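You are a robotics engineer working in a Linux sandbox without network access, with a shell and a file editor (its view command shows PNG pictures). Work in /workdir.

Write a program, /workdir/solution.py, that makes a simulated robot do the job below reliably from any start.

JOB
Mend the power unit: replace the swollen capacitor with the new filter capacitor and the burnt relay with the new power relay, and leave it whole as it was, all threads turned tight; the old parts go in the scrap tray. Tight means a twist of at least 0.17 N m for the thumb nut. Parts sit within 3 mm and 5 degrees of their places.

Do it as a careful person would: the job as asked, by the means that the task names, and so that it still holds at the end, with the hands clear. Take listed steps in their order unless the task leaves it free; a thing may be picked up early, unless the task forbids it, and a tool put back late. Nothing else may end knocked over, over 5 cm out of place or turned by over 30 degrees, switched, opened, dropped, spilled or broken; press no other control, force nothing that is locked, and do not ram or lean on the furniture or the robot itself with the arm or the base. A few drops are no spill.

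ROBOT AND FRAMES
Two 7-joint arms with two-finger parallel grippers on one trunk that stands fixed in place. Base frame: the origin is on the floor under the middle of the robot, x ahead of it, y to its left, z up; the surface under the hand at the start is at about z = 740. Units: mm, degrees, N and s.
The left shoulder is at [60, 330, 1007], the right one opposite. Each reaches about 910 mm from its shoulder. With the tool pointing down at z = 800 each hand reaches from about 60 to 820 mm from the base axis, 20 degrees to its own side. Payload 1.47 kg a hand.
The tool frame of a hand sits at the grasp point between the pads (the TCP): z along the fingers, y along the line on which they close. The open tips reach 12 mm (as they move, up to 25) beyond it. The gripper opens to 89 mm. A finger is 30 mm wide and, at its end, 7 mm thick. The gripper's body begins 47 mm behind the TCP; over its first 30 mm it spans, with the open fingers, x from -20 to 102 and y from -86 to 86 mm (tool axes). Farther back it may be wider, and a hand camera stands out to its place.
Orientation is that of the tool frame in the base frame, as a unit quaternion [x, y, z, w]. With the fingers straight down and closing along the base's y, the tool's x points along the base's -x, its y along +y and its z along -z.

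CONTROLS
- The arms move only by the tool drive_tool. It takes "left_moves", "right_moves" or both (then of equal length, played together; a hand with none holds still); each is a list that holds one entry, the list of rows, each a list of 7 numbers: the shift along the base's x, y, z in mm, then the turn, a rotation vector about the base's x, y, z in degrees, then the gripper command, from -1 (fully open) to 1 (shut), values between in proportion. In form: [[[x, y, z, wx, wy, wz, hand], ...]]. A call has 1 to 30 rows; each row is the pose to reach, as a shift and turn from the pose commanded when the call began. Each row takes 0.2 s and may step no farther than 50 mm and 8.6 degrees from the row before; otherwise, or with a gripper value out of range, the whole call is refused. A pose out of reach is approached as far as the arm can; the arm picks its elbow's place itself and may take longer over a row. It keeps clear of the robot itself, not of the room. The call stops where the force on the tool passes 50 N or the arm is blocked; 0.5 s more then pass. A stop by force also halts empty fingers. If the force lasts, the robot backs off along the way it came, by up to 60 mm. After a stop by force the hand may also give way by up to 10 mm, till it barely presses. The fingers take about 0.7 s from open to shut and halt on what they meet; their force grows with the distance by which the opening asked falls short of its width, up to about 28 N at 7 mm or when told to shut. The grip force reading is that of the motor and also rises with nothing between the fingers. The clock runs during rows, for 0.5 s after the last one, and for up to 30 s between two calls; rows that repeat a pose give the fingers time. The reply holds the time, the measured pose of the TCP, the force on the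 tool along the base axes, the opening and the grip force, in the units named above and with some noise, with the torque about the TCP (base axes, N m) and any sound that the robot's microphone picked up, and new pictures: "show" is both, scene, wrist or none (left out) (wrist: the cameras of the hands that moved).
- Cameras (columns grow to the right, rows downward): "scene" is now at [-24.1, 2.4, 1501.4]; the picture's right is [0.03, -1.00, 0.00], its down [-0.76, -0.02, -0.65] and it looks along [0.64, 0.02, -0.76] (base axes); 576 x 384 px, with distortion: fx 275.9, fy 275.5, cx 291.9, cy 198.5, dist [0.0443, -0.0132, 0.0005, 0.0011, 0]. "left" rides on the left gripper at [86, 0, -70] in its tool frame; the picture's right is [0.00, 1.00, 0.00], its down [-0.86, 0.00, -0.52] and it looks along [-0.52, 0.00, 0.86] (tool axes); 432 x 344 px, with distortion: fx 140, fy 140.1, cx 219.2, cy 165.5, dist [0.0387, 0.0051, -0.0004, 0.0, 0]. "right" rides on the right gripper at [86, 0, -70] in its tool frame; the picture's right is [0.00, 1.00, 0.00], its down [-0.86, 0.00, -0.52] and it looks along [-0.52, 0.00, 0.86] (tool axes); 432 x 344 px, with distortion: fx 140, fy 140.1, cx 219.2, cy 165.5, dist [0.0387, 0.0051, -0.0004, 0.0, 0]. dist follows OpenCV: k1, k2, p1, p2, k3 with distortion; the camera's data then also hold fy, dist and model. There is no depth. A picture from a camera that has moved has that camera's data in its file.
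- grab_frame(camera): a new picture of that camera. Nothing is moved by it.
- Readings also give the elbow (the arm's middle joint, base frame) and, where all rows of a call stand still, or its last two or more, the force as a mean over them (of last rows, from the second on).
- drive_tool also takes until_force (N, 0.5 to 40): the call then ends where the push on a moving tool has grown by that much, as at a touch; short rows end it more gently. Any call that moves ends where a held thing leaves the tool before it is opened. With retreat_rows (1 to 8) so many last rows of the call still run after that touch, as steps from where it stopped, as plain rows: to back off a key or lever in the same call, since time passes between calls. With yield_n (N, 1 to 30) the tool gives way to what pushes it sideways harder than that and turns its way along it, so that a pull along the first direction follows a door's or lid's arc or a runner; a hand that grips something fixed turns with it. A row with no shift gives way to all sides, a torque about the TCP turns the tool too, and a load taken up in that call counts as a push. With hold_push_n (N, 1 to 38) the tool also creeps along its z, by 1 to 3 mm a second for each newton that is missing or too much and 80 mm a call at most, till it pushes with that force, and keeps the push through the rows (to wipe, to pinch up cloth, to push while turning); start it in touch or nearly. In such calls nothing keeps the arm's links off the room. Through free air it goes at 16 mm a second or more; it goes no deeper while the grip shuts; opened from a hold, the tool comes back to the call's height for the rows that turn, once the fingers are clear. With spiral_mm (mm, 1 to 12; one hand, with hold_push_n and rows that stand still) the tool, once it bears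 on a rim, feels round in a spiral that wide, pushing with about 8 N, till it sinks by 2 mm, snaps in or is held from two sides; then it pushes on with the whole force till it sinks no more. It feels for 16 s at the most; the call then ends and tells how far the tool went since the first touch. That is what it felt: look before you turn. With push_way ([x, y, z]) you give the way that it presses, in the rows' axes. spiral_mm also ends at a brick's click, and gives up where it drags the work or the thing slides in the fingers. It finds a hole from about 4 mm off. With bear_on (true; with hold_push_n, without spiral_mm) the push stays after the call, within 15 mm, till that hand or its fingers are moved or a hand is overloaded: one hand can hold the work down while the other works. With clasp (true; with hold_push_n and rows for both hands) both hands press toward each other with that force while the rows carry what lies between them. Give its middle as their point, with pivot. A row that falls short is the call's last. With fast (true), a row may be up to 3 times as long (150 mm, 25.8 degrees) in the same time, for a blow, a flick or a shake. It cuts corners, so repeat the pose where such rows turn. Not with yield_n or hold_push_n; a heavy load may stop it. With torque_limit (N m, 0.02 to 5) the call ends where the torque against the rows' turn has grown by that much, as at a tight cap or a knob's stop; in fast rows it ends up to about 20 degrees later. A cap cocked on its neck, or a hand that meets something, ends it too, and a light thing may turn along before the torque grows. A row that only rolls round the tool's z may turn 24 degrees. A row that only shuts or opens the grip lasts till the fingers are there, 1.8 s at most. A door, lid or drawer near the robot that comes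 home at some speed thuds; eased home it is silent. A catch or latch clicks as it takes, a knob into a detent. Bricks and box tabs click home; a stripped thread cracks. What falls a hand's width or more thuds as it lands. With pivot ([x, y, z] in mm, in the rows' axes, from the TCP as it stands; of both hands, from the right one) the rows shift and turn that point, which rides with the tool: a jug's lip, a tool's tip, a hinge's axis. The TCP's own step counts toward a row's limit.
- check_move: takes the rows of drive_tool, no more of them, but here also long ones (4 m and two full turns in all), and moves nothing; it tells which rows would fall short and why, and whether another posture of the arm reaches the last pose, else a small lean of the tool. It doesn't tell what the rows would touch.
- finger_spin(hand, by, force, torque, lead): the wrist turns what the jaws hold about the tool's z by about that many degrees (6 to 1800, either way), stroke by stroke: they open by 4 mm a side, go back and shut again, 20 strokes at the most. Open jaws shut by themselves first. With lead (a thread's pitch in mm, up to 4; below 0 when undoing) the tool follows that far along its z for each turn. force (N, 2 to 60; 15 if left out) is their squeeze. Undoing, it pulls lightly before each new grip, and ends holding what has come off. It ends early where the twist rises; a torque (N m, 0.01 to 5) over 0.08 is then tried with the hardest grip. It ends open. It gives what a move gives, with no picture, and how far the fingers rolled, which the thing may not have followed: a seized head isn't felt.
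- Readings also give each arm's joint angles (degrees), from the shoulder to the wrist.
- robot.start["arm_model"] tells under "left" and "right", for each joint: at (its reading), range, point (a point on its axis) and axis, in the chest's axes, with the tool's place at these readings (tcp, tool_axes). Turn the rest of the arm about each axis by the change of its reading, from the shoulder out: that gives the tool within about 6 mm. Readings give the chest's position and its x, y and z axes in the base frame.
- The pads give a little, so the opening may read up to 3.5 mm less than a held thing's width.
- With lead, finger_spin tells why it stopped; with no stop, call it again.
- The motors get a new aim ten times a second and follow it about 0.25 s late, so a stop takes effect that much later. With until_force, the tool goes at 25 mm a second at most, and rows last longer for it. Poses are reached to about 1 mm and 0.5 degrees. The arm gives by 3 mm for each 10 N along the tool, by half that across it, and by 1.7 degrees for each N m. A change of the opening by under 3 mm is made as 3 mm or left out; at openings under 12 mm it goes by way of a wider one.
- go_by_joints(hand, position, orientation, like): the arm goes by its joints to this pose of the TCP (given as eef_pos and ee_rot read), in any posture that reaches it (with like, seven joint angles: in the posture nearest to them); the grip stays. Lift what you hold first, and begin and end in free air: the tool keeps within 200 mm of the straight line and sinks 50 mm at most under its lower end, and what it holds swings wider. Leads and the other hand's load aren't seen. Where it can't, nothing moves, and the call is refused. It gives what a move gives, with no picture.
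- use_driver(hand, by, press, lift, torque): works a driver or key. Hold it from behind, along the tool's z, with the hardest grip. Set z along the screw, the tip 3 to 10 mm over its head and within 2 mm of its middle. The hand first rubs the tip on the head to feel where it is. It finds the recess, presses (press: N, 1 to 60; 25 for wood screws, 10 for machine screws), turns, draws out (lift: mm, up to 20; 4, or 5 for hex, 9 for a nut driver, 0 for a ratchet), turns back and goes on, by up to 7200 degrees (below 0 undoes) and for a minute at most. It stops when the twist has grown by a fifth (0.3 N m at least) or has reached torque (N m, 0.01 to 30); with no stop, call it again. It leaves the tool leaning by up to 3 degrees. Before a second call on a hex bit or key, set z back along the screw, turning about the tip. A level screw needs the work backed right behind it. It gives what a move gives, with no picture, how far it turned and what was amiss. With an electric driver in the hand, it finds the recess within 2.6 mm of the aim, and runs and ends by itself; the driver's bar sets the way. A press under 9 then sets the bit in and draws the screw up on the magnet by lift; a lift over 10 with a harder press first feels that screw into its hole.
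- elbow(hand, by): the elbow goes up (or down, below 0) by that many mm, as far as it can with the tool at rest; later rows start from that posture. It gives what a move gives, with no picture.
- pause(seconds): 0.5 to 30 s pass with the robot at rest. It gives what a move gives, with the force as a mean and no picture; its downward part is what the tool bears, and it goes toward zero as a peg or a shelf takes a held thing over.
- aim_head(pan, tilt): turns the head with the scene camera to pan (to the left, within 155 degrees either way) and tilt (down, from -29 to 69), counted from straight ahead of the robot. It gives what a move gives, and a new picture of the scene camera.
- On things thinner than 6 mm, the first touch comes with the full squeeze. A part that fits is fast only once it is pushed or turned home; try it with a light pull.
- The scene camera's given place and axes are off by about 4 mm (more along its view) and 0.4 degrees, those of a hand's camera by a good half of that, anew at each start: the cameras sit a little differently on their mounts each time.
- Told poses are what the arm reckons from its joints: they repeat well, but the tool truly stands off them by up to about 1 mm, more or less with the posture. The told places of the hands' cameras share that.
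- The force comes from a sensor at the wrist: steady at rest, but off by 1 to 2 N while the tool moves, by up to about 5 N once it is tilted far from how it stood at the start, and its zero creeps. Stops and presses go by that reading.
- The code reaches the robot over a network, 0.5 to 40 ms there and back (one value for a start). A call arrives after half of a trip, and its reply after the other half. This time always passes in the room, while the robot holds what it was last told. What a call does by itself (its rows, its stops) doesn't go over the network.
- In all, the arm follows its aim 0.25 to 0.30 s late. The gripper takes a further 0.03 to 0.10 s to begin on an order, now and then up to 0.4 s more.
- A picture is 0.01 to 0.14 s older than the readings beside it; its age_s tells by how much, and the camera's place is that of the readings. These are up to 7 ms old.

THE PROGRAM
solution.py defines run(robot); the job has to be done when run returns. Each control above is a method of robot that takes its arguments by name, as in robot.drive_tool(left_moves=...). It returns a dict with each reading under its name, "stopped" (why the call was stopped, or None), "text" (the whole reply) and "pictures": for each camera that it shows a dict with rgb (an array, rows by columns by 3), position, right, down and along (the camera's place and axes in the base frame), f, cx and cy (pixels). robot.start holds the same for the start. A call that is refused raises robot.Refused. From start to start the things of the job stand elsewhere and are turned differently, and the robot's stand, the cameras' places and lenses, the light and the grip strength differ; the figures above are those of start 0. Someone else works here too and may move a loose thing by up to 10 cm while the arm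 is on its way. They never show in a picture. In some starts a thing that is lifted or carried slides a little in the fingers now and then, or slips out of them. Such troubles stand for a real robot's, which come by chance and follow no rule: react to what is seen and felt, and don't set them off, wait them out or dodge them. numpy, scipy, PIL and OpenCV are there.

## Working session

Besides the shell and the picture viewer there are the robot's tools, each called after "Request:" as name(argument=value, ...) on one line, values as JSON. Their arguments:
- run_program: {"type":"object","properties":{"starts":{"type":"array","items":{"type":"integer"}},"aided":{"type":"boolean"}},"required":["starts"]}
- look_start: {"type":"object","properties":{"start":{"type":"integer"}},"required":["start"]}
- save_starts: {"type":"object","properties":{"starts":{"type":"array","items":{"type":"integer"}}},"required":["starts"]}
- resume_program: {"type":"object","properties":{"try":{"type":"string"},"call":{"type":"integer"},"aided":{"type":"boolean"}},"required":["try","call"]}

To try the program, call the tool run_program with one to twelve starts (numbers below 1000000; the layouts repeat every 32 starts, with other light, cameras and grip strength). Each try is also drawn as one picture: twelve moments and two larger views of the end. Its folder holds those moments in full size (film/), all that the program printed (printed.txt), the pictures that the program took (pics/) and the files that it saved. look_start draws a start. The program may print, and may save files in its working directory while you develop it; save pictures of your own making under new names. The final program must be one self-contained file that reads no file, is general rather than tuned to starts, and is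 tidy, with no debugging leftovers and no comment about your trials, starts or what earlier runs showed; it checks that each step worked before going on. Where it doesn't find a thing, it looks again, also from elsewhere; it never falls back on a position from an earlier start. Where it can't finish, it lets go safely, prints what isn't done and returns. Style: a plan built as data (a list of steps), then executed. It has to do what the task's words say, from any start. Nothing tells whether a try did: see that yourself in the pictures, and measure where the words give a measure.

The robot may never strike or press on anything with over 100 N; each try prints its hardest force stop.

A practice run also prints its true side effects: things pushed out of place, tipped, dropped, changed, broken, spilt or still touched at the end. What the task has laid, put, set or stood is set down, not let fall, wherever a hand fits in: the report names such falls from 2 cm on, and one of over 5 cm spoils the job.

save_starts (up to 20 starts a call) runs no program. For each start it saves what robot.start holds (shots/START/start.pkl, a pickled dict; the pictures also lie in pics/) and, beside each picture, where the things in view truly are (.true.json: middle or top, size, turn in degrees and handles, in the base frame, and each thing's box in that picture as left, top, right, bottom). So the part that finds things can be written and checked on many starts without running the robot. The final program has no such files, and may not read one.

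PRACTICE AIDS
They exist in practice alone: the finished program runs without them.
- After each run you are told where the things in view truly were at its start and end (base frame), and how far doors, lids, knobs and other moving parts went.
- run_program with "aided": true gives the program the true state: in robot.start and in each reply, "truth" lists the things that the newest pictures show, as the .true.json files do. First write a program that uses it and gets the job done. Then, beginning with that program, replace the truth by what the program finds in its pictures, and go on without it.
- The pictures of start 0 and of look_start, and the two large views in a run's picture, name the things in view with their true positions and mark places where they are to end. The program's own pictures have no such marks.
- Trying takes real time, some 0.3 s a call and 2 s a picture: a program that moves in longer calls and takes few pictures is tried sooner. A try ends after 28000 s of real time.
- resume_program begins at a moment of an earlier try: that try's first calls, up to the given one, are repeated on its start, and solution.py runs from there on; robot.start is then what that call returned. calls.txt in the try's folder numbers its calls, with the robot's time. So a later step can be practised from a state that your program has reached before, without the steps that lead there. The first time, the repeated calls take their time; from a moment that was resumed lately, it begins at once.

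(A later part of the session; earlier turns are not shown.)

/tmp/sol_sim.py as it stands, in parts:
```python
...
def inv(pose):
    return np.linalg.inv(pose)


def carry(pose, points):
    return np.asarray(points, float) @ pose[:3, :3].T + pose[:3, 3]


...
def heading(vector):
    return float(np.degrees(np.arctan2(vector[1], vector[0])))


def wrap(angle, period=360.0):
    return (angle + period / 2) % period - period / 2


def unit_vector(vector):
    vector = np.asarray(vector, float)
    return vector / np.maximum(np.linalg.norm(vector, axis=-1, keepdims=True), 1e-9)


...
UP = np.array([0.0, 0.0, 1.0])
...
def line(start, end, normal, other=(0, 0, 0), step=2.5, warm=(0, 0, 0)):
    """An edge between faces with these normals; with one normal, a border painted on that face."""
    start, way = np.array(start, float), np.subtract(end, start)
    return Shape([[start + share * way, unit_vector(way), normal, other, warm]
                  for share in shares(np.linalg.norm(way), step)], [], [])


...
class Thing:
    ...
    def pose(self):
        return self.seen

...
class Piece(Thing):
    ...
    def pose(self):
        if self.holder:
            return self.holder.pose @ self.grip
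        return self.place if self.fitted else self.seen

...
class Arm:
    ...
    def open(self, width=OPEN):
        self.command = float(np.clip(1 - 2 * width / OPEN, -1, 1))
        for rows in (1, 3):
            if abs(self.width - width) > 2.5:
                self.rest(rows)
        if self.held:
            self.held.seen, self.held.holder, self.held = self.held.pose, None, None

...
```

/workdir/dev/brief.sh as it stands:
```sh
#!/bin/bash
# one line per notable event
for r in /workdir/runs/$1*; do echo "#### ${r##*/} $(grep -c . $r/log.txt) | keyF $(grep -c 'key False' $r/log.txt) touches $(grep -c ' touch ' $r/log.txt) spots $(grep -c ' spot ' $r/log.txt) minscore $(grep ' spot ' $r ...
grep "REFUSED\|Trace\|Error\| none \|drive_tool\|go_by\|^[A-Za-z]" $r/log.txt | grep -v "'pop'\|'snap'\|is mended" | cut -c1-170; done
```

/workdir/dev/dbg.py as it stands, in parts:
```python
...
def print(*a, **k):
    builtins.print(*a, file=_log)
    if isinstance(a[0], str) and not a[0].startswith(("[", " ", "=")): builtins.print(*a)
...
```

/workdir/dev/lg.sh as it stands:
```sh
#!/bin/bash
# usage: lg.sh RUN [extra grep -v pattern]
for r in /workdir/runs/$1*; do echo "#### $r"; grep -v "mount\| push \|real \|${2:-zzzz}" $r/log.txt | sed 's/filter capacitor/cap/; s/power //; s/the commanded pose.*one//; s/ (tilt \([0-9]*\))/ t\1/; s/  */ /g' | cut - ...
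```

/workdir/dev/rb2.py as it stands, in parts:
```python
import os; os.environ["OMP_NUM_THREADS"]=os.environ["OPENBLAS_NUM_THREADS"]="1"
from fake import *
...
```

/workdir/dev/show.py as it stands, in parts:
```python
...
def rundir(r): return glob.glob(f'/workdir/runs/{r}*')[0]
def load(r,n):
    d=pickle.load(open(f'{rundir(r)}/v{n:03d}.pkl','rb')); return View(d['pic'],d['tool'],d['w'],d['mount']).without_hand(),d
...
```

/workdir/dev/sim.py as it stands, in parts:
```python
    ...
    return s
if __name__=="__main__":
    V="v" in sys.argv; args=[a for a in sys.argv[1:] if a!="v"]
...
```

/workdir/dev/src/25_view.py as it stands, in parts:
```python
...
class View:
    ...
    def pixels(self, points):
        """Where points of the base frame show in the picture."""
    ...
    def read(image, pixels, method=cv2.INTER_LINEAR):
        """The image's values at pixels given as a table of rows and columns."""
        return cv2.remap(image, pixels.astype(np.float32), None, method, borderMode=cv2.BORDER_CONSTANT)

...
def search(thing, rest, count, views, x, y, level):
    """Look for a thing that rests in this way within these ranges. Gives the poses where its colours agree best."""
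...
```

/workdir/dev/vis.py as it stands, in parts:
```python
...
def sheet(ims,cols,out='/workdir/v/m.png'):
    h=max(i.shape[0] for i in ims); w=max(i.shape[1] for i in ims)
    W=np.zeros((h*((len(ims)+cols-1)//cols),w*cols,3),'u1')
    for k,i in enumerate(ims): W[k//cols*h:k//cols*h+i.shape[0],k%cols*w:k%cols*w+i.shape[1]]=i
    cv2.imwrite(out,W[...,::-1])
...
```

Request:
run_program(starts=[245,237,242,253,229,227,246,235], aided=true)

```text
start 245: the program ran to its end; ended at 618 s after 393 calls; force stops 0; side effects: none; picture: runs/037_start245/film.png
truly, at the start (base frame, mm): vented guard middle [615.0, 132.0, 795.0], turned -90.0 degrees; filter capacitor middle [722.0, 151.0, 755.0], turned 62.0 degrees; power relay middle [695.0, 351.0, 753.0], turned 91.0 degrees; thumb nut middle [615.0, 132.0, 829.0], turned -90.0 degrees; burnt relay middle [584.0, 132.0, 788.0], turned -90.0 degrees; psu scrap top [637.0, -10.0, 744.0], turned 23.0 degrees; scrap tray middle [637.0, -10.0, 751.0], turned 23.0 degrees; microfibre cloth middle [573.0, -412.0, 853.0], its own corners [[480.0, -315.0, 853.0], [474.0, -500.0, 853.0], [660.0, -507.0, 853.0], [666.0, -322.0, 853.0]], 100% lying open; power unit middle [615.0, 180.0, 785.0], turned -90.0 degrees; spares holder middle [533.0, 391.0, 747.0], turned -56.0 degrees
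truly, at the end (base frame, mm): vented guard middle [613.0, 129.0, 795.0], turned -91.0 degrees; power relay middle [582.0, 130.0, 789.0], turned -91.0 degrees; thumb nut middle [612.0, 130.0, 835.0], turned -16.0 degrees; swollen capacitor middle [663.0, 0.0, 759.0], turned -67.0 degrees; burnt relay middle [610.0, -20.0, 757.0], turned -68.0 degrees; psu scrap top [637.0, -9.0, 744.0], turned 23.0 degrees; spares holder middle [533.0, 391.0, 747.0], turned -56.0 degrees; microfibre cloth middle [573.0, -412.0, 853.0], its own corners [[480.0, -315.0, 853.0], [474.0, -500.0, 853.0], [660.0, -507.0, 853.0], [666.0, -322.0, 853.0]], 100% lying open; power unit middle [613.0, 178.0, 785.0], turned -91.0 degrees; scrap tray middle [637.0, -9.0, 751.0], turned 23.0 degrees
plug in the power relay: the power relay slipped out of the left hand
The power unit is mended.

start 237: the program ran to its end; ended at 636 s after 380 calls; force stops 0; side effects: none; picture: runs/037_start237/film.png
truly, at the start (base frame, mm): vented guard middle [615.0, 82.0, 795.0], turned -90.0 degrees; filter capacitor middle [725.0, 274.0, 755.0], turned -4.0 degrees; power relay middle [446.0, 118.0, 753.0], turned -123.0 degrees; thumb nut middle [615.0, 82.0, 829.0], turned -90.0 degrees; burnt relay middle [584.0, 82.0, 788.0], turned -90.0 degrees; psu scrap top [551.0, -41.0, 744.0], turned -9.0 degrees; spares holder middle [492.0, 314.0, 747.0], turned -115.0 degrees; scrap tray middle [551.0, -41.0, 751.0], turned -9.0 degrees; power unit middle [615.0, 130.0, 785.0], turned -90.0 degrees; microfibre cloth middle [573.0, -462.0, 853.0], its own corners [[480.0, -365.0, 853.0], [474.0, -550.0, 853.0], [660.0, -557.0, 853.0], [666.0, -372.0, 853.0]], 100% lying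 open
truly, at the end (base frame, mm): vented guard middle [613.0, 80.0, 795.0], turned -91.0 degrees; power relay middle [582.0, 81.0, 788.0], turned -91.0 degrees; thumb nut middle [612.0, 81.0, 835.0], turned 169.0 degrees; swollen capacitor middle [573.0, -46.0, 759.0], turned -100.0 degrees; burnt relay middle [515.0, -43.0, 763.0], turned -99.0 degrees; psu scrap top [551.0, -41.0, 744.0], turned -9.0 degrees; spares holder middle [492.0, 314.0, 747.0], turned -115.0 degrees; microfibre cloth middle [573.0, -462.0, 853.0], its own corners [[480.0, -365.0, 853.0], [474.0, -550.0, 853.0], [660.0, -557.0, 853.0], [666.0, -372.0, 853.0]], 100% lying open; scrap tray middle [551.0, -41.0, 751.0], turned -9.0 degrees; power unit middle [613.0, 129.0, 785.0], turned -91.0 degrees
The power unit is mended.

start 242: the program ran to its end; ended at 793 s after 483 calls; force stops 0; side effects: none; picture: runs/037_start242/film.png
truly, at the start (base frame, mm): vented guard middle [615.0, 32.0, 795.0], turned -90.0 degrees; filter capacitor middle [609.0, 268.0, 755.0], turned -92.0 degrees; power relay middle [756.0, 254.0, 753.0], turned 59.0 degrees; thumb nut middle [615.0, 32.0, 829.0], turned -90.0 degrees; burnt relay middle [584.0, 32.0, 788.0], turned -90.0 degrees; psu scrap top [614.0, -141.0, 744.0], turned 21.0 degrees; scrap tray middle [614.0, -141.0, 751.0], turned 21.0 degrees; spares holder middle [533.0, 238.0, 747.0], turned -85.0 degrees; power unit middle [615.0, 80.0, 785.0], turned -90.0 degrees; microfibre cloth middle [573.0, -512.0, 853.0], its own corners [[480.0, -415.0, 853.0], [474.0, -600.0, 853.0], [660.0, -607.0, 853.0], [666.0, -422.0, 853.0]], 100% lying open
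truly, at the end (base frame, mm): vented guard middle [613.0, 31.0, 795.0], turned -91.0 degrees; power relay middle [582.0, 31.0, 788.0], turned -91.0 degrees; thumb nut middle [613.0, 31.0, 835.0], turned 163.0 degrees; swollen capacitor middle [642.0, -129.0, 759.0], turned -58.0 degrees; burnt relay middle [598.0, -160.0, 757.0], turned -69.0 degrees; psu scrap top [615.0, -141.0, 744.0], turned 21.0 degrees; spares holder middle [534.0, 238.0, 747.0], turned -84.0 degrees; microfibre cloth middle [573.0, -512.0, 853.0], its own corners [[480.0, -415.0, 853.0], [474.0, -600.0, 853.0], [660.0, -607.0, 853.0], [666.0, -422.0, 853.0]], 100% lying open; scrap tray middle [615.0, -141.0, 751.0], turned 21.0 degrees; power unit middle [614.0, 79.0, 785.0], turned -91.0 degrees
plug in the power relay: the power relay slipped out of the left hand
put the guard back: the guard slipped out of the left hand
screw the thumb nut tight: the left hand missed the thumb nut
The power unit is mended.

start 253: the program ran to its end; ended at 771 s after 461 calls; force stops 0; side effects: none; picture: runs/037_start253/film.png
truly, at the start (base frame, mm): vented guard middle [615.0, 32.0, 795.0], turned -90.0 degrees; filter capacitor middle [479.0, 208.0, 755.0], turned 107.0 degrees; power relay middle [678.0, 386.0, 753.0], turned 63.0 degrees; thumb nut middle [615.0, 32.0, 829.0], turned -90.0 degrees; burnt relay middle [584.0, 32.0, 788.0], turned -90.0 degrees; psu scrap top [608.0, -111.0, 744.0], turned -11.0 degrees; spares holder middle [528.0, 297.0, 747.0], turned -97.0 degrees; power unit middle [615.0, 80.0, 785.0], turned -90.0 degrees; scrap tray middle [608.0, -111.0, 751.0], turned -11.0 degrees
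truly, at the end (base frame, mm): vented guard middle [614.0, 31.0, 795.0], turned -91.0 degrees; filter capacitor middle [644.0, 31.0, 791.0], turned -91.0 degrees; power relay middle [582.0, 32.0, 788.0], turned -91.0 degrees; thumb nut middle [613.0, 31.0, 835.0], turned 167.0 degrees; swollen capacitor middle [631.0, -106.0, 759.0], turned -107.0 degrees; burnt relay middle [602.0, -68.0, 762.0], turned -112.0 degrees; psu scrap top [611.0, -95.0, 744.0], turned -18.0 degrees; spares holder middle [528.0, 297.0, 747.0], turned -97.0 degrees; microfibre cloth middle [573.0, -512.0, 853.0], its own corners [[480.0, -414.0, 853.0], [474.0, -600.0, 853.0], [660.0, -607.0, 853.0], [666.0, -421.0, 853.0]], 100% lying open; power unit middle [614.0, 79.0, 785.0], turned -91.0 degrees; scrap tray middle [611.0, -95.0, 751.0], turned -18.0 degrees
take the thumb nut off: the thumb nut slipped out of the left hand
plug in the power relay: the power relay slipped out of the left hand
The power unit is mended.

start 229: the program ran to its end; ended at 617 s after 349 calls; force stops 0; side effects: none; picture: runs/037_start229/film.png
truly, at the start (base frame, mm): vented guard middle [665.0, 32.0, 795.0], turned -90.0 degrees; filter capacitor middle [538.0, 214.0, 755.0], turned 153.0 degrees; power relay middle [783.0, 188.0, 753.0], turned -166.0 degrees; thumb nut middle [665.0, 32.0, 829.0], turned -90.0 degrees; psu scrap top [614.0, -153.0, 744.0], turned -26.0 degrees; scrap tray middle [614.0, -153.0, 751.0], turned -26.0 degrees; spares holder middle [608.0, 317.0, 747.0], turned -84.0 degrees; power unit middle [665.0, 80.0, 785.0], turned -90.0 degrees; microfibre cloth middle [623.0, -512.0, 853.0], its own corners [[530.0, -415.0, 853.0],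 [524.0, -600.0, 853.0], [710.0, -607.0, 853.0], [716.0, -422.0, 853.0]], 100% lying open
truly, at the end (base frame, mm): vented guard middle [664.0, 32.0, 795.0], turned -91.0 degrees; power relay middle [632.0, 32.0, 788.0], turned -91.0 degrees; thumb nut middle [663.0, 32.0, 835.0], turned 79.0 degrees; swollen capacitor middle [638.0, -163.0, 759.0], turned -116.0 degrees; burnt relay middle [584.0, -138.0, 763.0], turned -116.0 degrees; psu scrap top [614.0, -153.0, 744.0], turned -26.0 degrees; spares holder middle [608.0, 317.0, 747.0], turned -84.0 degrees; microfibre cloth middle [623.0, -512.0, 853.0], its own corners [[530.0, -415.0, 853.0], [524.0, -600.0, 853.0], [710.0, -607.0, 853.0], [716.0, -422.0, 853.0]], 100% lying open; scrap tray middle [614.0, -153.0, 751.0], turned -26.0 degrees; power unit middle [664.0, 80.0, 785.0], turned -91.0 degrees
The power unit is mended.

start 227: the program ran to its end; ended at 667 s after 370 calls; force stops 0; side effects: none; picture: runs/037_start227/film.png
truly, at the start (base frame, mm): vented guard middle [665.0, 32.0, 795.0], turned -90.0 degrees; filter capacitor middle [662.0, 349.0, 755.0], turned -135.0 degrees; power relay middle [782.0, 218.0, 753.0], turned -53.0 degrees; thumb nut middle [665.0, 32.0, 829.0], turned -90.0 degrees; burnt relay middle [634.0, 32.0, 788.0], turned -90.0 degrees; psu scrap top [616.0, -162.0, 744.0], turned -27.0 degrees; scrap tray middle [616.0, -162.0, 751.0], turned -27.0 degrees; spares holder middle [553.0, 280.0, 747.0], turned -83.0 degrees; power unit middle [665.0, 80.0, 785.0], turned -90.0 degrees
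truly, at the end (base frame, mm): vented guard middle [661.0, 31.0, 795.0], turned -91.0 degrees; power relay middle [630.0, 32.0, 788.0], turned -91.0 degrees; thumb nut middle [661.0, 31.0, 835.0], turned 75.0 degrees; swollen capacitor middle [640.0, -173.0, 759.0], turned -117.0 degrees; burnt relay middle [585.0, -165.0, 763.0], turned -117.0 degrees; psu scrap top [616.0, -162.0, 744.0], turned -27.0 degrees; spares holder middle [553.0, 280.0, 747.0], turned -83.0 degrees; microfibre cloth middle [623.0, -512.0, 853.0], its own corners [[530.0, -415.0, 853.0], [524.0, -600.0, 853.0], [710.0, -607.0, 853.0], [716.0, -422.0, 853.0]], 100% lying open; scrap tray middle [616.0, -162.0, 751.0], turned -27.0 degrees; power unit middle [663.0, 79.0, 785.0], turned -92.0 degrees
The power unit is mended.

start 246: the program ran to its end; ended at 602 s after 367 calls; force stops 0; side effects: none; picture: runs/037_start246/film.png
truly, at the start (base frame, mm): vented guard middle [665.0, 82.0, 795.0], turned -90.0 degrees; filter capacitor middle [755.0, 330.0, 755.0], turned 81.0 degrees; power relay middle [480.0, 213.0, 753.0], turned 73.0 degrees; thumb nut middle [665.0, 82.0, 829.0], turned -90.0 degrees; swollen capacitor middle [696.0, 82.0, 791.0], turned -90.0 degrees; burnt relay middle [634.0, 82.0, 788.0], turned -90.0 degrees; psu scrap top [722.0, -66.0, 744.0], turned -6.0 degrees; spares holder middle [649.0, 368.0, 747.0], turned -88.0 degrees; power unit middle [665.0, 130.0, 785.0], turned -90.0 degrees; scrap tray middle [722.0, -66.0, 751.0], turned -6.0 degrees; leaflet middle [920.0, 201.0, 873.0], turned -86.0 degrees; microfibre cloth middle [623.0, -462.0, 853.0], its own corners [[530.0, -365.0, 853.0], [524.0, -550.0, 853.0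], [710.0, -557.0, 853.0], [716.0, -372.0, 853.0]], 100% lying open
truly, at the end (base frame, mm): vented guard middle [663.0, 81.0, 795.0], turned -91.0 degrees; power relay middle [632.0, 82.0, 789.0], turned -91.0 degrees; thumb nut middle [663.0, 81.0, 835.0], turned 99.0 degrees; swollen capacitor middle [748.0, -67.0, 759.0], turned -96.0 degrees; burnt relay middle [693.0, -71.0, 763.0], turned -95.0 degrees; psu scrap top [722.0, -66.0, 744.0], turned -6.0 degrees; microfibre cloth middle [623.0, -462.0, 853.0], its own corners [[530.0, -365.0, 853.0], [524.0, -550.0, 853.0], [710.0, -557.0, 853.0], [716.0, -372.0, 853.0]], 100% lying open; spares holder middle [649.0, 368.0, 747.0], turned -88.0 degrees; power unit middle [664.0, 129.0, 785.0], turned -91.0 degrees
truly, parts that move: socket clamp turns from 0 (shut) to 105 (open) degrees: -0 at the start, -0 to -0 on the way, -0 at the end
plug in the filter capacitor: the filter capacitor slipped out of the left hand
The power unit is mended.

start 235: the program ran to its end; ended at 1062 s after 700 calls; force stops 0; side effects: none; picture: runs/037_start235/film.png
truly, at the start (base frame, mm): vented guard middle [665.0, 32.0, 795.0], turned -90.0 degrees; filter capacitor middle [484.0, 244.0, 755.0], turned 177.0 degrees; power relay middle [721.0, 230.0, 753.0], turned 51.0 degrees; thumb nut middle [665.0, 32.0, 829.0], turned -90.0 degrees; burnt relay middle [634.0, 32.0, 788.0], turned -90.0 degrees; psu scrap top [684.0, -99.0, 744.0], turned -12.0 degrees; spares holder middle [579.0, 257.0, 747.0], turned -84.0 degrees; power unit middle [665.0, 80.0, 785.0], turned -90.0 degrees
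truly, at the end (base frame, mm): vented guard middle [615.0, -92.0, 768.0], turned 156.0 degrees; filter capacitor middle [502.0, 72.0, 755.0], turned -11.0 degrees; power relay middle [721.0, 230.0, 753.0], turned 51.0 degrees; thumb nut middle [527.0, -20.0, 746.0], turned -134.0 degrees; swollen capacitor middle [740.0, -113.0, 759.0], turned -108.0 degrees; burnt relay middle [632.0, 31.0, 788.0], turned -91.0 degrees; psu scrap top [713.0, -112.0, 744.0], turned -20.0 degrees; spares holder middle [578.0, 257.0, 747.0], turned -84.0 degrees; microfibre cloth middle [623.0, -512.0, 853.0], its own corners [[530.0, -415.0, 853.0], [524.0, -600.0, 853.0], [710.0, -607.0, 853.0], [716.0, -422.0, 853.0]], 100% lying open; power unit middle [664.0, 79.0, 785.0], turned -91.0 degrees; scrap tray middle [713.0, -112.0, 751.0], turned -20.0 degrees
take the guard off: the guard slipped out of the left hand
plug in the filter capacitor: the filter capacitor didn't snap home
plug in the filter capacitor: the filter capacitor didn't snap home
plug in the filter capacitor: the filter capacitor didn't snap home
plug in the filter capacitor: the filter capacitor didn't snap home
plug in the filter capacitor: the filter capacitor didn't snap home
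plug in the filter capacitor: the filter capacitor didn't snap home
Can't plug in the filter capacitor: 6 attempts went wrong.
Not done: plug in the filter capacitor; pull the burnt relay; put the burnt relay in the scrap tray; plug in the power relay; put the guard back; screw the thumb nut tight; take the hands clear
```

```bash
cd /workdir; dev/brief.sh 037 | cut -c1-220; dev/lg.sh 037_start235 "finger_spin\|carried\|mount" | sed -n '/== take the guard/,$p' | head -90 | cut -c1-175
```

```text
#### 037_start227 161 | keyF 3 touches 6 spots 26 minscore 0.9 1.01  | left:use left:use left:use left:use 
#### 037_start229 156 | keyF 1 touches 6 spots 26 minscore 0.76 0.92  | left:use left:use left:use left:use 
#### 037_start235 315 | keyF 0 touches 6 spots 29 minscore 0.86 0.99  | left:use left:use left:use left:use left:use left:use 
[62 162s] drive_tool {} stopped in row 11 (left hand): the held thing left the tool; the commanded pose is now the measured one z 860.2 w 0.0
take the guard off: the guard slipped out of the left hand
plug in the filter capacitor: the filter capacitor didn't snap home
plug in the filter capacitor: the filter capacitor didn't snap home
plug in the filter capacitor: the filter capacitor didn't snap home
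plug in the filter capacitor: the filter capacitor didn't snap home
plug in the filter capacitor: the filter capacitor didn't snap home
plug in the filter capacitor: the filter capacitor didn't snap home
Can't plug in the filter capacitor: 6 attempts went wrong.
Not done: plug in the filter capacitor; pull the burnt relay; put the burnt relay in the scrap tray; plug in the power relay; put the guard back; screw the thumb nut tigh
#### 037_start237 165 | keyF 1 touches 6 spots 29 minscore  0.5  | left:move left:use left:use left:use left:use 
[9 14s] v2 spot filter capacitor none [] 0.2s
[15 27s] v3 spot filter capacitor none [0.5, 0.49] 0.3s
#### 037_start242 194 | keyF 4 touches 6 spots 35 minscore 0.85 1.15  | left:move left:use left:use left:use left:use left:use left:use 
[268 451s] drive_tool {} stopped in row 1 (left hand): the held thing left the tool; the commanded pose is now the measured one z 792.6 w 0.0
plug in the power relay: the power relay slipped out of the left hand
[386 613s] drive_tool {} stopped in row 4 (left hand): the held thing left the tool; the commanded pose is now the measured one z 821.0 w 32.9
put the guard back: the guard slipped out of the left hand
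screw the thumb nut tight: the left hand missed the thumb nut
#### 037_start245 168 | keyF 1 touches 6 spots 30 minscore  0.85  | left:use left:use left:use left:use left:use 
[10 13s] v2 spot filter capacitor none [] 0.0s
[236 392s] drive_tool {} stopped in row 5 (left hand): the held thing left the tool; the commanded pose is now the measured one z 795.8 w 0.0
plug in the power relay: the power relay slipped out of the left hand
#### 037_start246 160 | keyF 1 touches 6 spots 29 minscore 1.0 1.0  | left:use left:use left:use left:use left:use 
[117 246s] drive_tool {} stopped in row 18 (left hand): the held thing left the tool; the commanded pose is now the measured one z 800.7 w 0.0
plug in the filter capacitor: the filter capacitor slipped out of the left hand
#### 037_start253 194 | keyF 2 touches 6 spots 37 minscore 0.83 0.92  | left:use left:move left:use left:tip left:use left:use left:use 
[45 138s] drive_tool {} stopped in row 6 (left hand): the held thing left the tool; the commanded pose is now the measured one z 788.6 w 0.0
take the thumb nut off: the thumb nut slipped out of the left hand
[255 444s] drive_tool {} stopped in row 18 (left hand): the held thing left the tool; the commanded pose is now the measured one z 807.9 w 0.0
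plug in the power relay: the power relay slipped out of the left hand
== take the guard off [49 140s]
[54 147s] v4 spot unit at [664.6 79.7 785.3] yaw -90.4 tilt 0 ERR [-0.4 -0.3 0.3] yaw -0.4 t0 [0.99, 0.99, 0.98] 0.6s
[59 154s] shut left 56.0 grip 28.1 [-0.3 0.2 0.6]
[62 162s] drive_tool {} stopped in row 11 (left hand): the held thing left the tool; z 860.2 w 0.0
take the guard off: the guard slipped out of the left hand
[69 168s] v5 spot guard at [ 613.1 -105.7 773.2] yaw -34.5 tilt 179 ERR [ 23.1 -11.7 5.2] yaw 157.5 t180 [1.52, 1.52, 1.52] 7.3s
== pull the swollen capacitor [69 168s]
[80 194s] v6 spot unit at [665.7 79.6 784.5] yaw -90.2 tilt 0 ERR [ 0.7 -0.4 -0.5] yaw -0.2 t0 [1.48, 1.48, 1.48] 0.8s
[85 200s] shut right 30.0 grip 28.1 [0.8 0.8 0.5]
[87 204s] drive_tool {'heard': 'pop'} None z 835.8 w 30.0
== put the swollen capacitor in the scrap tray [87 204s]
[97 214s] v7 held swollen capacitor moved [-1.2 -0. 1.2] [ 0. 1. -0.] ERR [-0.8 0.3 1.2] yaw -0.4 t0
[97 214s] v7 spot scrap tray at [ 689.1 -100. 751.8] yaw 168.3 tilt 0 ERR [2.1 0. 0.8] yaw -179.7 t0 [1.48, 1.48, 1.45] 0.3s
 feel set_down short 14.2
[107 226s] v8 spot scrap tray at [ 689.9 -100.7 750.8] yaw 167.8 tilt 0 ERR [ 2.9 -0.7 -0.2] yaw 179.8 t0 [1.61, 1.52, 1.5] 0.3s
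 tray 0 87 True
== plug in the cap [107 226s]
[121 244s] v9 spot cap at [484.5 243.4 754.2] yaw 86.8 tilt 90 ERR [ 0.5 -0.6 -0.8] yaw -90.2 t90 [1.68, 1.66, 1.55] 1.4s
 traced at [484.8 243.6 753.5] yaw 86.8 tilt 90 ERR [ 0.8 -0.4 -1.5] yaw -90.2 t90
[128 253s] v10 spot cap at [484.3 244.7 754.9] yaw 86.2 tilt 90 ERR [ 0.3 0.7 -0.1] yaw -90.8 t90 [1.46, 1.42, 1.34] 1.5s
 traced at [484.2 243.7 753.5] yaw 86.3 tilt 90 ERR [ 0.2 -0.3 -1.5] yaw -90.7 t90
[132 260s] shut left 29.1 grip 27.3 [-0.3 0.8 2.2]
[135 262s] v11 held cap moved [-0.1 -0.1 -1.4] [-0. 1. 0.1] ERR [0.1 0.1 0.2] yaw -89.6 t90
 pick left ('use', array([ -0.1, 0.1, -93.7]))
[139 270s] v12 held cap moved [-0. -0. -0.] [0. 0. 0.] ERR [-0.6 -0.3 0.3] yaw -96.1 t54
 key True 102.8
[145 280s] v13 held cap moved [ 0.4 -0.2 -0.3] [0. 0.2 0.1] ERR [-0.2 -0.5 0.1] yaw -96.2 t54
[149 284s] shut right 30.0 grip 27.7 [ 0.6 -0.3 -0.1]
[167 306s] v14 held cap moved [ 0.5 -0. 0.8] [ 0. -0.2 0. ] ERR [0.6 0.4 0.7] yaw -97.4 t1
[167 306s] v14 spot unit at [665. 78.6 784.7] yaw -91.5 tilt 0 ERR [ 1. -0.4 -0.3] yaw -0.5 t0 [1.12, 1.11, 1.11] 0.4s
 sockets [0. 0. 0.]
 [170 311s] touch [ 0. 0. 10.] xyh [ 0.7 -1.1 7.8] rot [0.1 0.1 9.9] F [ 0.1 -2.1 1.1] T [-80. 20. 10.] ([695.0, 29.0, 799.0], 16.0, 0)
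 [171 315s] sweep -20 -> -9.6 xyh [0.9 0.2 7.8] rot [-0.4 -0.2 -9.6] F [ 0.6 -1.1 1.5] T [-20. -70. 60.] ([695.0, 30.0, 799.0], -3.0, 0)
 [172 316s] sweep 20 -> -4.8 xyh [1. 0.4 8. ] rot [-0.3 -0.5 -4.8] F [ 0.3 -0.9 1.6] T [ 10. -10. -30.] ([695.0, 30.0, 799.0], 1.0, 0)
plug in the cap: the filter capacitor didn't snap home
 feel set_down short 7.9
[215 380s] v15 spot cap at [503.4 128.6 755.2] yaw -79.3 tilt 90 ERR [-0.6 0.6 0.2] yaw -90.3 t90 [1.74, 1.72, 1.72] 1.3s
 traced at [503.4 128.5 755.2] yaw -79.3 tilt 90 ERR [-0.6 0.5 0.2] yaw -90.3 t90
[219 387s] v16 spot cap at [503.4 127.7 755. ] yaw -79.7 tilt 90 ERR [-0.6 -0.3 -0. ] yaw -90.7 t90 [1.53, 1.52, 1.46] 1.2s
 traced at [503.4 128. 755. ] yaw -79.7 tilt 92 ERR [-0.6 0. -0. ] yaw -90.7 t90
[223 394s] shut left 29.6 grip 27.9 [-0.6 -0.1 -0.3]
[226 396s] v17 held cap moved [-0. -0. -0.4] [-0. -0.4 0. ] ERR [ 1.2 0.4 -0.6] yaw -89.7 t90
 pick left ('use', array([ -1.7, -1.4, 100.3]))
[231 407s] v18 held cap moved [-0.5 0. 0.5] [ 0. -0.6 0. ] ERR [-0.6 0.2 0.8] yaw -89.4 t54
 key True -74.1
[236 416s] v19 held cap moved [ 0.5 0. -0.5] [-0. 0.3 0.1] ERR [-0. 0.2 0.2] yaw -89.4 t54
[240 420s] shut right 30.0 grip 27.9 [ 0.7 0.3 -0.2]
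[259 442s] v20 held cap moved [ 0.6 -0. 0.6] [ 0. -0.4 -0. ] ERR [-0.4 -0.4 0.9] yaw -84.6 t1
[259 442s] v20 spot unit at [664.5 78.6 784.5] yaw -91.5 tilt 0 ERR [ 0.5 -0.4 -0.5] yaw -0.5 t0 [1.15, 1.15, 1.15] 0.4s
 sockets [-0.3 0. 0. ]
 [262 448s] touch [ 0. 0. 10.] xyh [0.1 0.6 8.1] rot [ 0. -0.1 9.7] F [0.4 0.6 1.1] T [ 50. -10. -70.] ([694.0, 30.0, 799.0], 2.0, 0)
 [263 450s] sweep -20 -> 2.8 xyh [0.4 0.5 7.9] rot [ 0.2 -0.4 2.8] F [0.7 0.4 1.1] T [40. 0. 90.] ([694.0, 30.0, 799.0], -4.0, 0)
 [264 452s] sweep 20 -> 8.7 xyh [0.8 0.6 7.9] rot [ 0.1 -0.4 8.7] F [0.7 0.4 1.2] T [ 30. -10. -50.] ([694.0, 30.0, 799.0], 1.0, 0)
plug in the cap: the filter capacitor didn't snap home
 feel set_down short 8.5
[307 515s] v21 spot cap at [518.3 58.1 755. ] yaw 80.8 tilt 90 ERR [-0.7 -0.9 0. ] yaw 90.8 t90 [1.81, 1.66, 1.61] 1.4s
 traced at [518.4 58.2 755. ] yaw 80.6 tilt 92 ERR [-0.6 -0.8 -0. ] yaw 90.6 t90
[313 526s] v22 spot cap at [519. 58.2 755.1] yaw 80.0 tilt 92 ERR [ 0. -0.8 0.1] yaw 90.0 t90 [1.54, 1.52, 1.51] 1.4s
 traced at [518.9 58.1 754.5] yaw 80.0 tilt 91 ERR [-0.1 -0.9 -0.5] yaw 90.0 t90
[317 533s] shut left 29.6 grip 28.1 [-0.7 0.5 -0.1]
[320 535s] v23 held cap moved [ 0. 0. -0.5] [ 0. -0.1 0. ] ERR [-0.6 -0.1 -0.4] yaw 89.9 t90
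 pick left ('use', array([ 1. , -0.9, -100. ]))
[331 546s] v24 held cap moved [-0.1 -0. 0.1] [-0. -0.1 0. ] ERR [ 0. -0. 0.2] yaw 89.8 t54
 key True -106.7
[337 556s] v25 held cap moved [ 0.5 -0.2 -0.3] [-0. 0.1 0. ] ERR [ 0.5 -0.2 -0.1] yaw 89.8 t54
[341 561s] shut right 30.0 grip 27.8 [ 0.3 0.5 -0.5]
[360 582s] v26 held cap moved [ 0.1 -0. 0.5] [-0. -0.3 0. ] ERR [0.4 0.1 1. ] yaw 95.5 t1
[360 582s] v26 spot unit at [665.1 78.6 784.9] yaw -91.6 tilt 0 ERR [ 1.1 -0.4 -0.1] yaw -0.6 t0 [1.13, 1.13, 1.13] 0.4s
 sockets [-0.3 0.5 0. ]
 [363 587s] touch [ 0. 0. 10.] xyh [0.2 0.7 7.7] rot [ 0.1 0.1 10.1] F [-0.1 -0.1 0.6] T [-70. 0. -10.] ([694.0, 31.0, 799.0], -178.0, 0)
 [364 589s] sweep -20 -> 3.8 xyh [0.4 0.3 7.2] rot [0.1 0.1 3.8] F [0.3 0. 1.1] T [10. 10. 70.] ([694.0, 30.0, 799.0], 176.0, 0)
 [365 590s] sweep 20 -> 9.4 xyh [0.6 0.3 7.3] rot [ 0. -0. 9.4] F [ 0.7 -0.2 1. ] T [ 0. -20. -60.] ([694.0, 30.0, 799.0], -179.0, 0)
plug in the cap: the filter capacitor didn't snap home
 feel set_down short 8.8
[406 653s] v27 spot cap at [503. 71.7 754.8] yaw 81.1 tilt 90 ERR [-1. -0.3 -0.2] yaw -87.9 t90 [1.52, 1.41, 1.4] 1.4s
 traced at [502.9 71.7 754.4] yaw 80.9 tilt 90 ERR [-1.1 -0.3 -0.6] yaw -88.1 t90
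[412 664s] v28 spot cap at [503.5 71.9 754.6] yaw 79.4 tilt 90 ERR [-0.5 -0.1 -0.4] yaw -89.6 t90 [1.45, 1.42, 1.42] 1.5s
 traced at [503.3 71.6 753.7] yaw 79.3 tilt 90 ERR [-0.7 -0.4 -1.3] yaw -89.7 t90
[416 671s] shut left 29.6 grip 28.2 [-0.8 0. -0.2]
[419 673s] v29 held cap moved [ 0.6 0. -1.2] [ 0. 1. -0.] ERR [-0.3 -0.9 -0.4] yaw -90.7 t90
 pick left ('use', array([ -0.2, 0.2, -100.7]))
[430 683s] v30 held cap moved [-0.2 0. 0.2] [ 0. 0. -0.] ERR [-1. -0.4 -0. ] yaw -88.9 t54
 key True 83.8
[435 693s] v31 held cap moved [ 0.9 0.1 -0.7] [ 0. -0. 0.] ERR [ 0.6 0.5 -0. ] yaw -88.9 t55
[439 698s] shut right 29.6 grip 28.0 [ 0.7 0.3 -0.4]
[458 721s] v32 held cap moved [0.7 0. 0.6] [ 0. 0.1 -0. ] ERR [0.2 0.2 0.3] yaw -82.6 t1
[458 721s] v32 spot unit at [664.8 78.5 784.6] yaw -91.6 tilt 0 ERR [ 0.8 -0.5 -0.4] yaw -0.6 t0 [1.15, 1.15, 1.15] 0.4s
 sockets [-0.2 0. 0. ]
 [461 726s] touch [ 0. 0. 10.] xyh [0.9 0.5 8.6] rot [ 0.2 -0.3 9.8] F [ 0.7 -0. 0.6] T [ 10. -20. -30.] ([695.0, 30.0, 799.0], 1.0, 1)
 [462 728s] sweep -20 -> 5.9 xyh [0.2 0.4 8.3] rot [ 0.2 -0. 5.9] F [ 0.7 -0.3 1.4] T [ 10. -20. 50.] ([694.0, 30.0, 799.0], -3.0, 1)
```

```bash
cd /workdir; python3 dev/show.py 037_start235 10:80 11:110 12:110 13:110 14:130 16:80 18:110 19:110 22:80 24:110 25:110 30:110
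```

```text
(no output)
```

View /workdir/v/m.png

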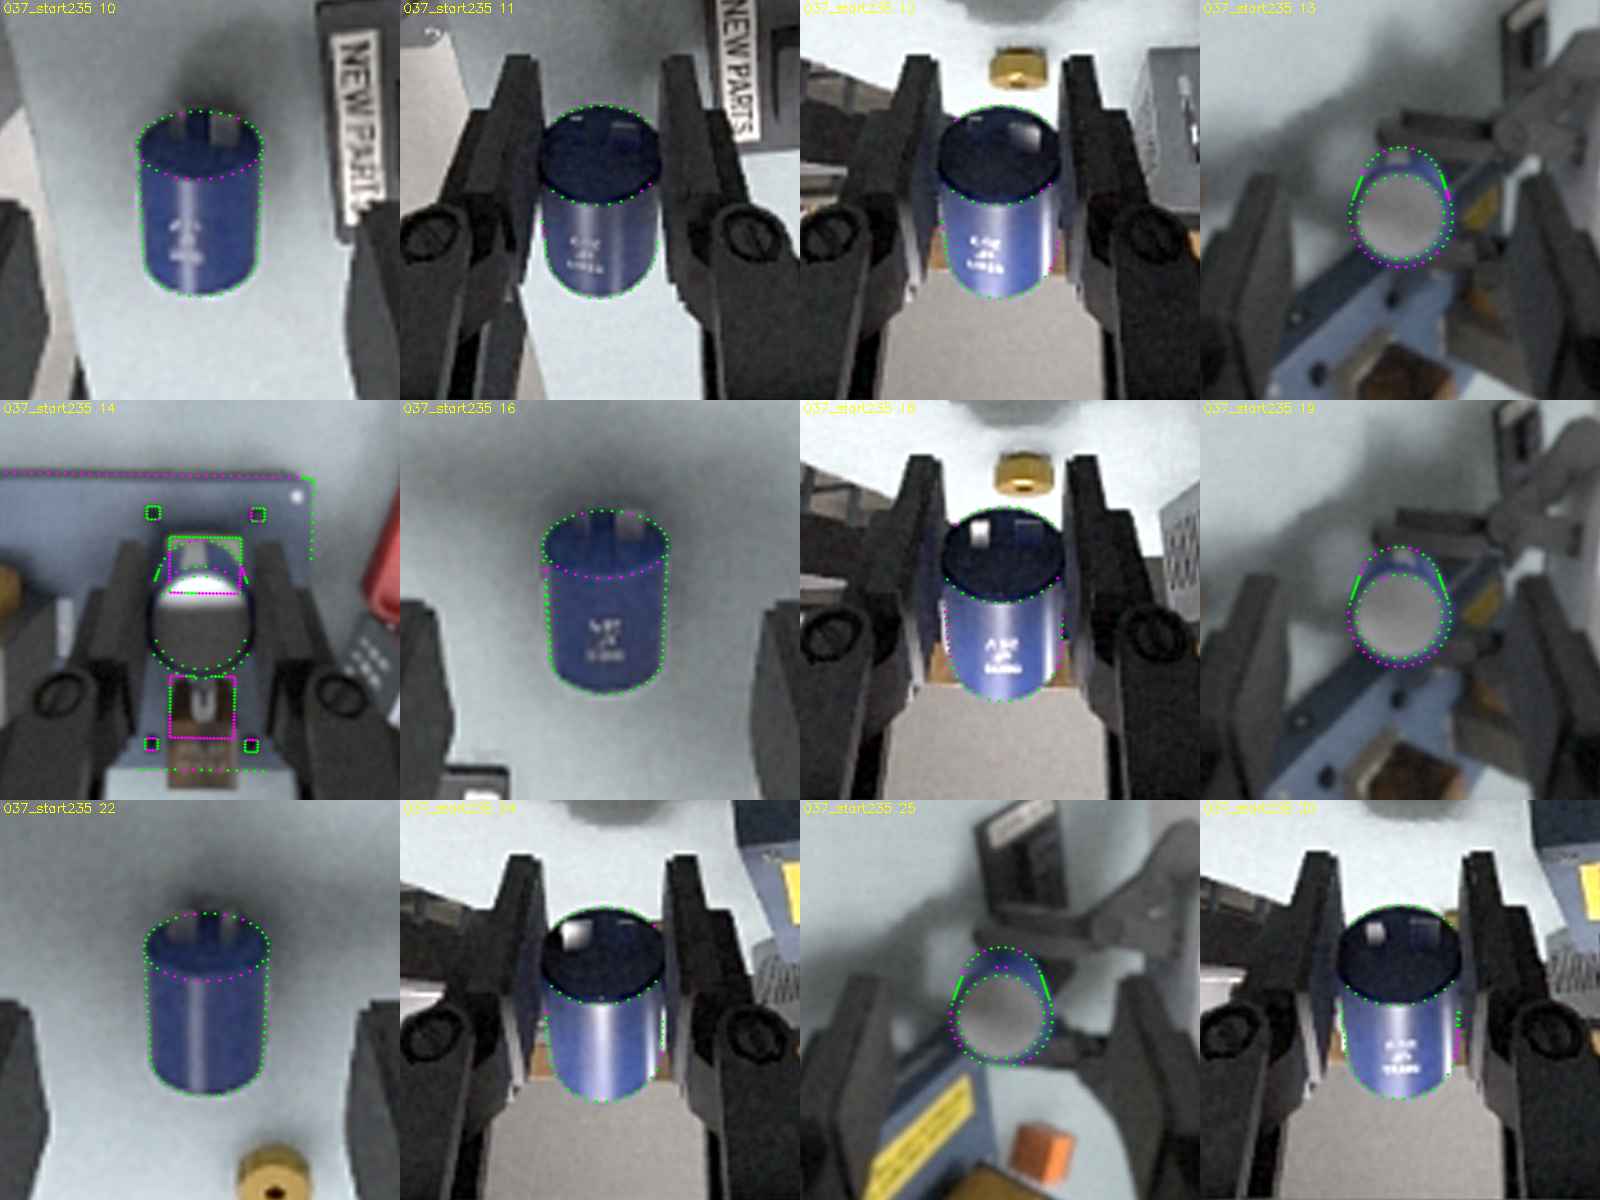

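```bash
cd /workdir/dev; cat > kb.py <<'E'
import os; os.environ["OMP_NUM_THREADS"]=os.environ["OPENBLAS_NUM_THREADS"]="1"
from fake import *
import re
def cases():
    for d in sorted(glob.glob('/workdir/runs/0[3-9][0-9]_*')+glob.glob('/workdir/runs/02[89]_*')):
        r=d.split('/')[-1]
        if not os.path.exists(d+'/log.txt'): continue
        last=None
        for l in open(d+'/log.txt'):
            m=re.search(r'v(\d+) held (\w+)',l)
            if m: last=(int(m[1]),m[2])
            m=re.search(r'key (\w+) (\S+)',l)
            if m and last[1]=='filter': yield r,last[0],m[1]=='True',float(m[2])
def unwrap(v,pose):
    angles=np.arange(-180.,180,2); out=np.c_[np.sin(np.radians(angles)),-np.cos(np.radians(angles)),0*angles]
    pts=carry(pose,15*out[:,None]+np.arange(0,37.)[:,None]*UP); facing=np.sum(out@pose[:3,:3].T*unit_vector(v.eye-pts[:,13]),1)
    px=v.pixels(pts); im=v.read(v.rgb,px)*(facing>.1)[:,None,None]; cl=v.read(v.clear,px)
    e=carry(inv(pose),v.eye); return im.transpose(1,0,2),cl.T,heading(e)+90
if __name__=="__main__":
    ims=[]
    for r,n,ok,ang in cases():
        v,d=load(r,n); pose=pickle.load(open(f'{rundir(r)}/f{n:03d}_filter_.pkl','rb'))[1]
        im,cl,az=unwrap(v,pose); k=int(round(-az/2)); im=np.roll(im,k,1)[:,45:135]
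        im=cv2.resize((np.clip(im*.9,0,1)**.7*255).astype('u1'),None,fx=2.2,fy=2.2,interpolation=cv2.INTER_CUBIC); im=np.pad(im,((14,4),(0,2),(0,0)))
        cv2.putText(im,f"{r.replace('_start','/')} {n}{d['side'][0]}",(2,11),0,.4,(255,255,0))
        if ok: x=int((wrap(ang-az)+90)*1.1); cv2.line(im,(x,92),(x,99),(255,0,0),2)
        ims.append(im)
    print(len(ims)); sheet(ims,8)
E
python3 kb.py
```

```text
33
```

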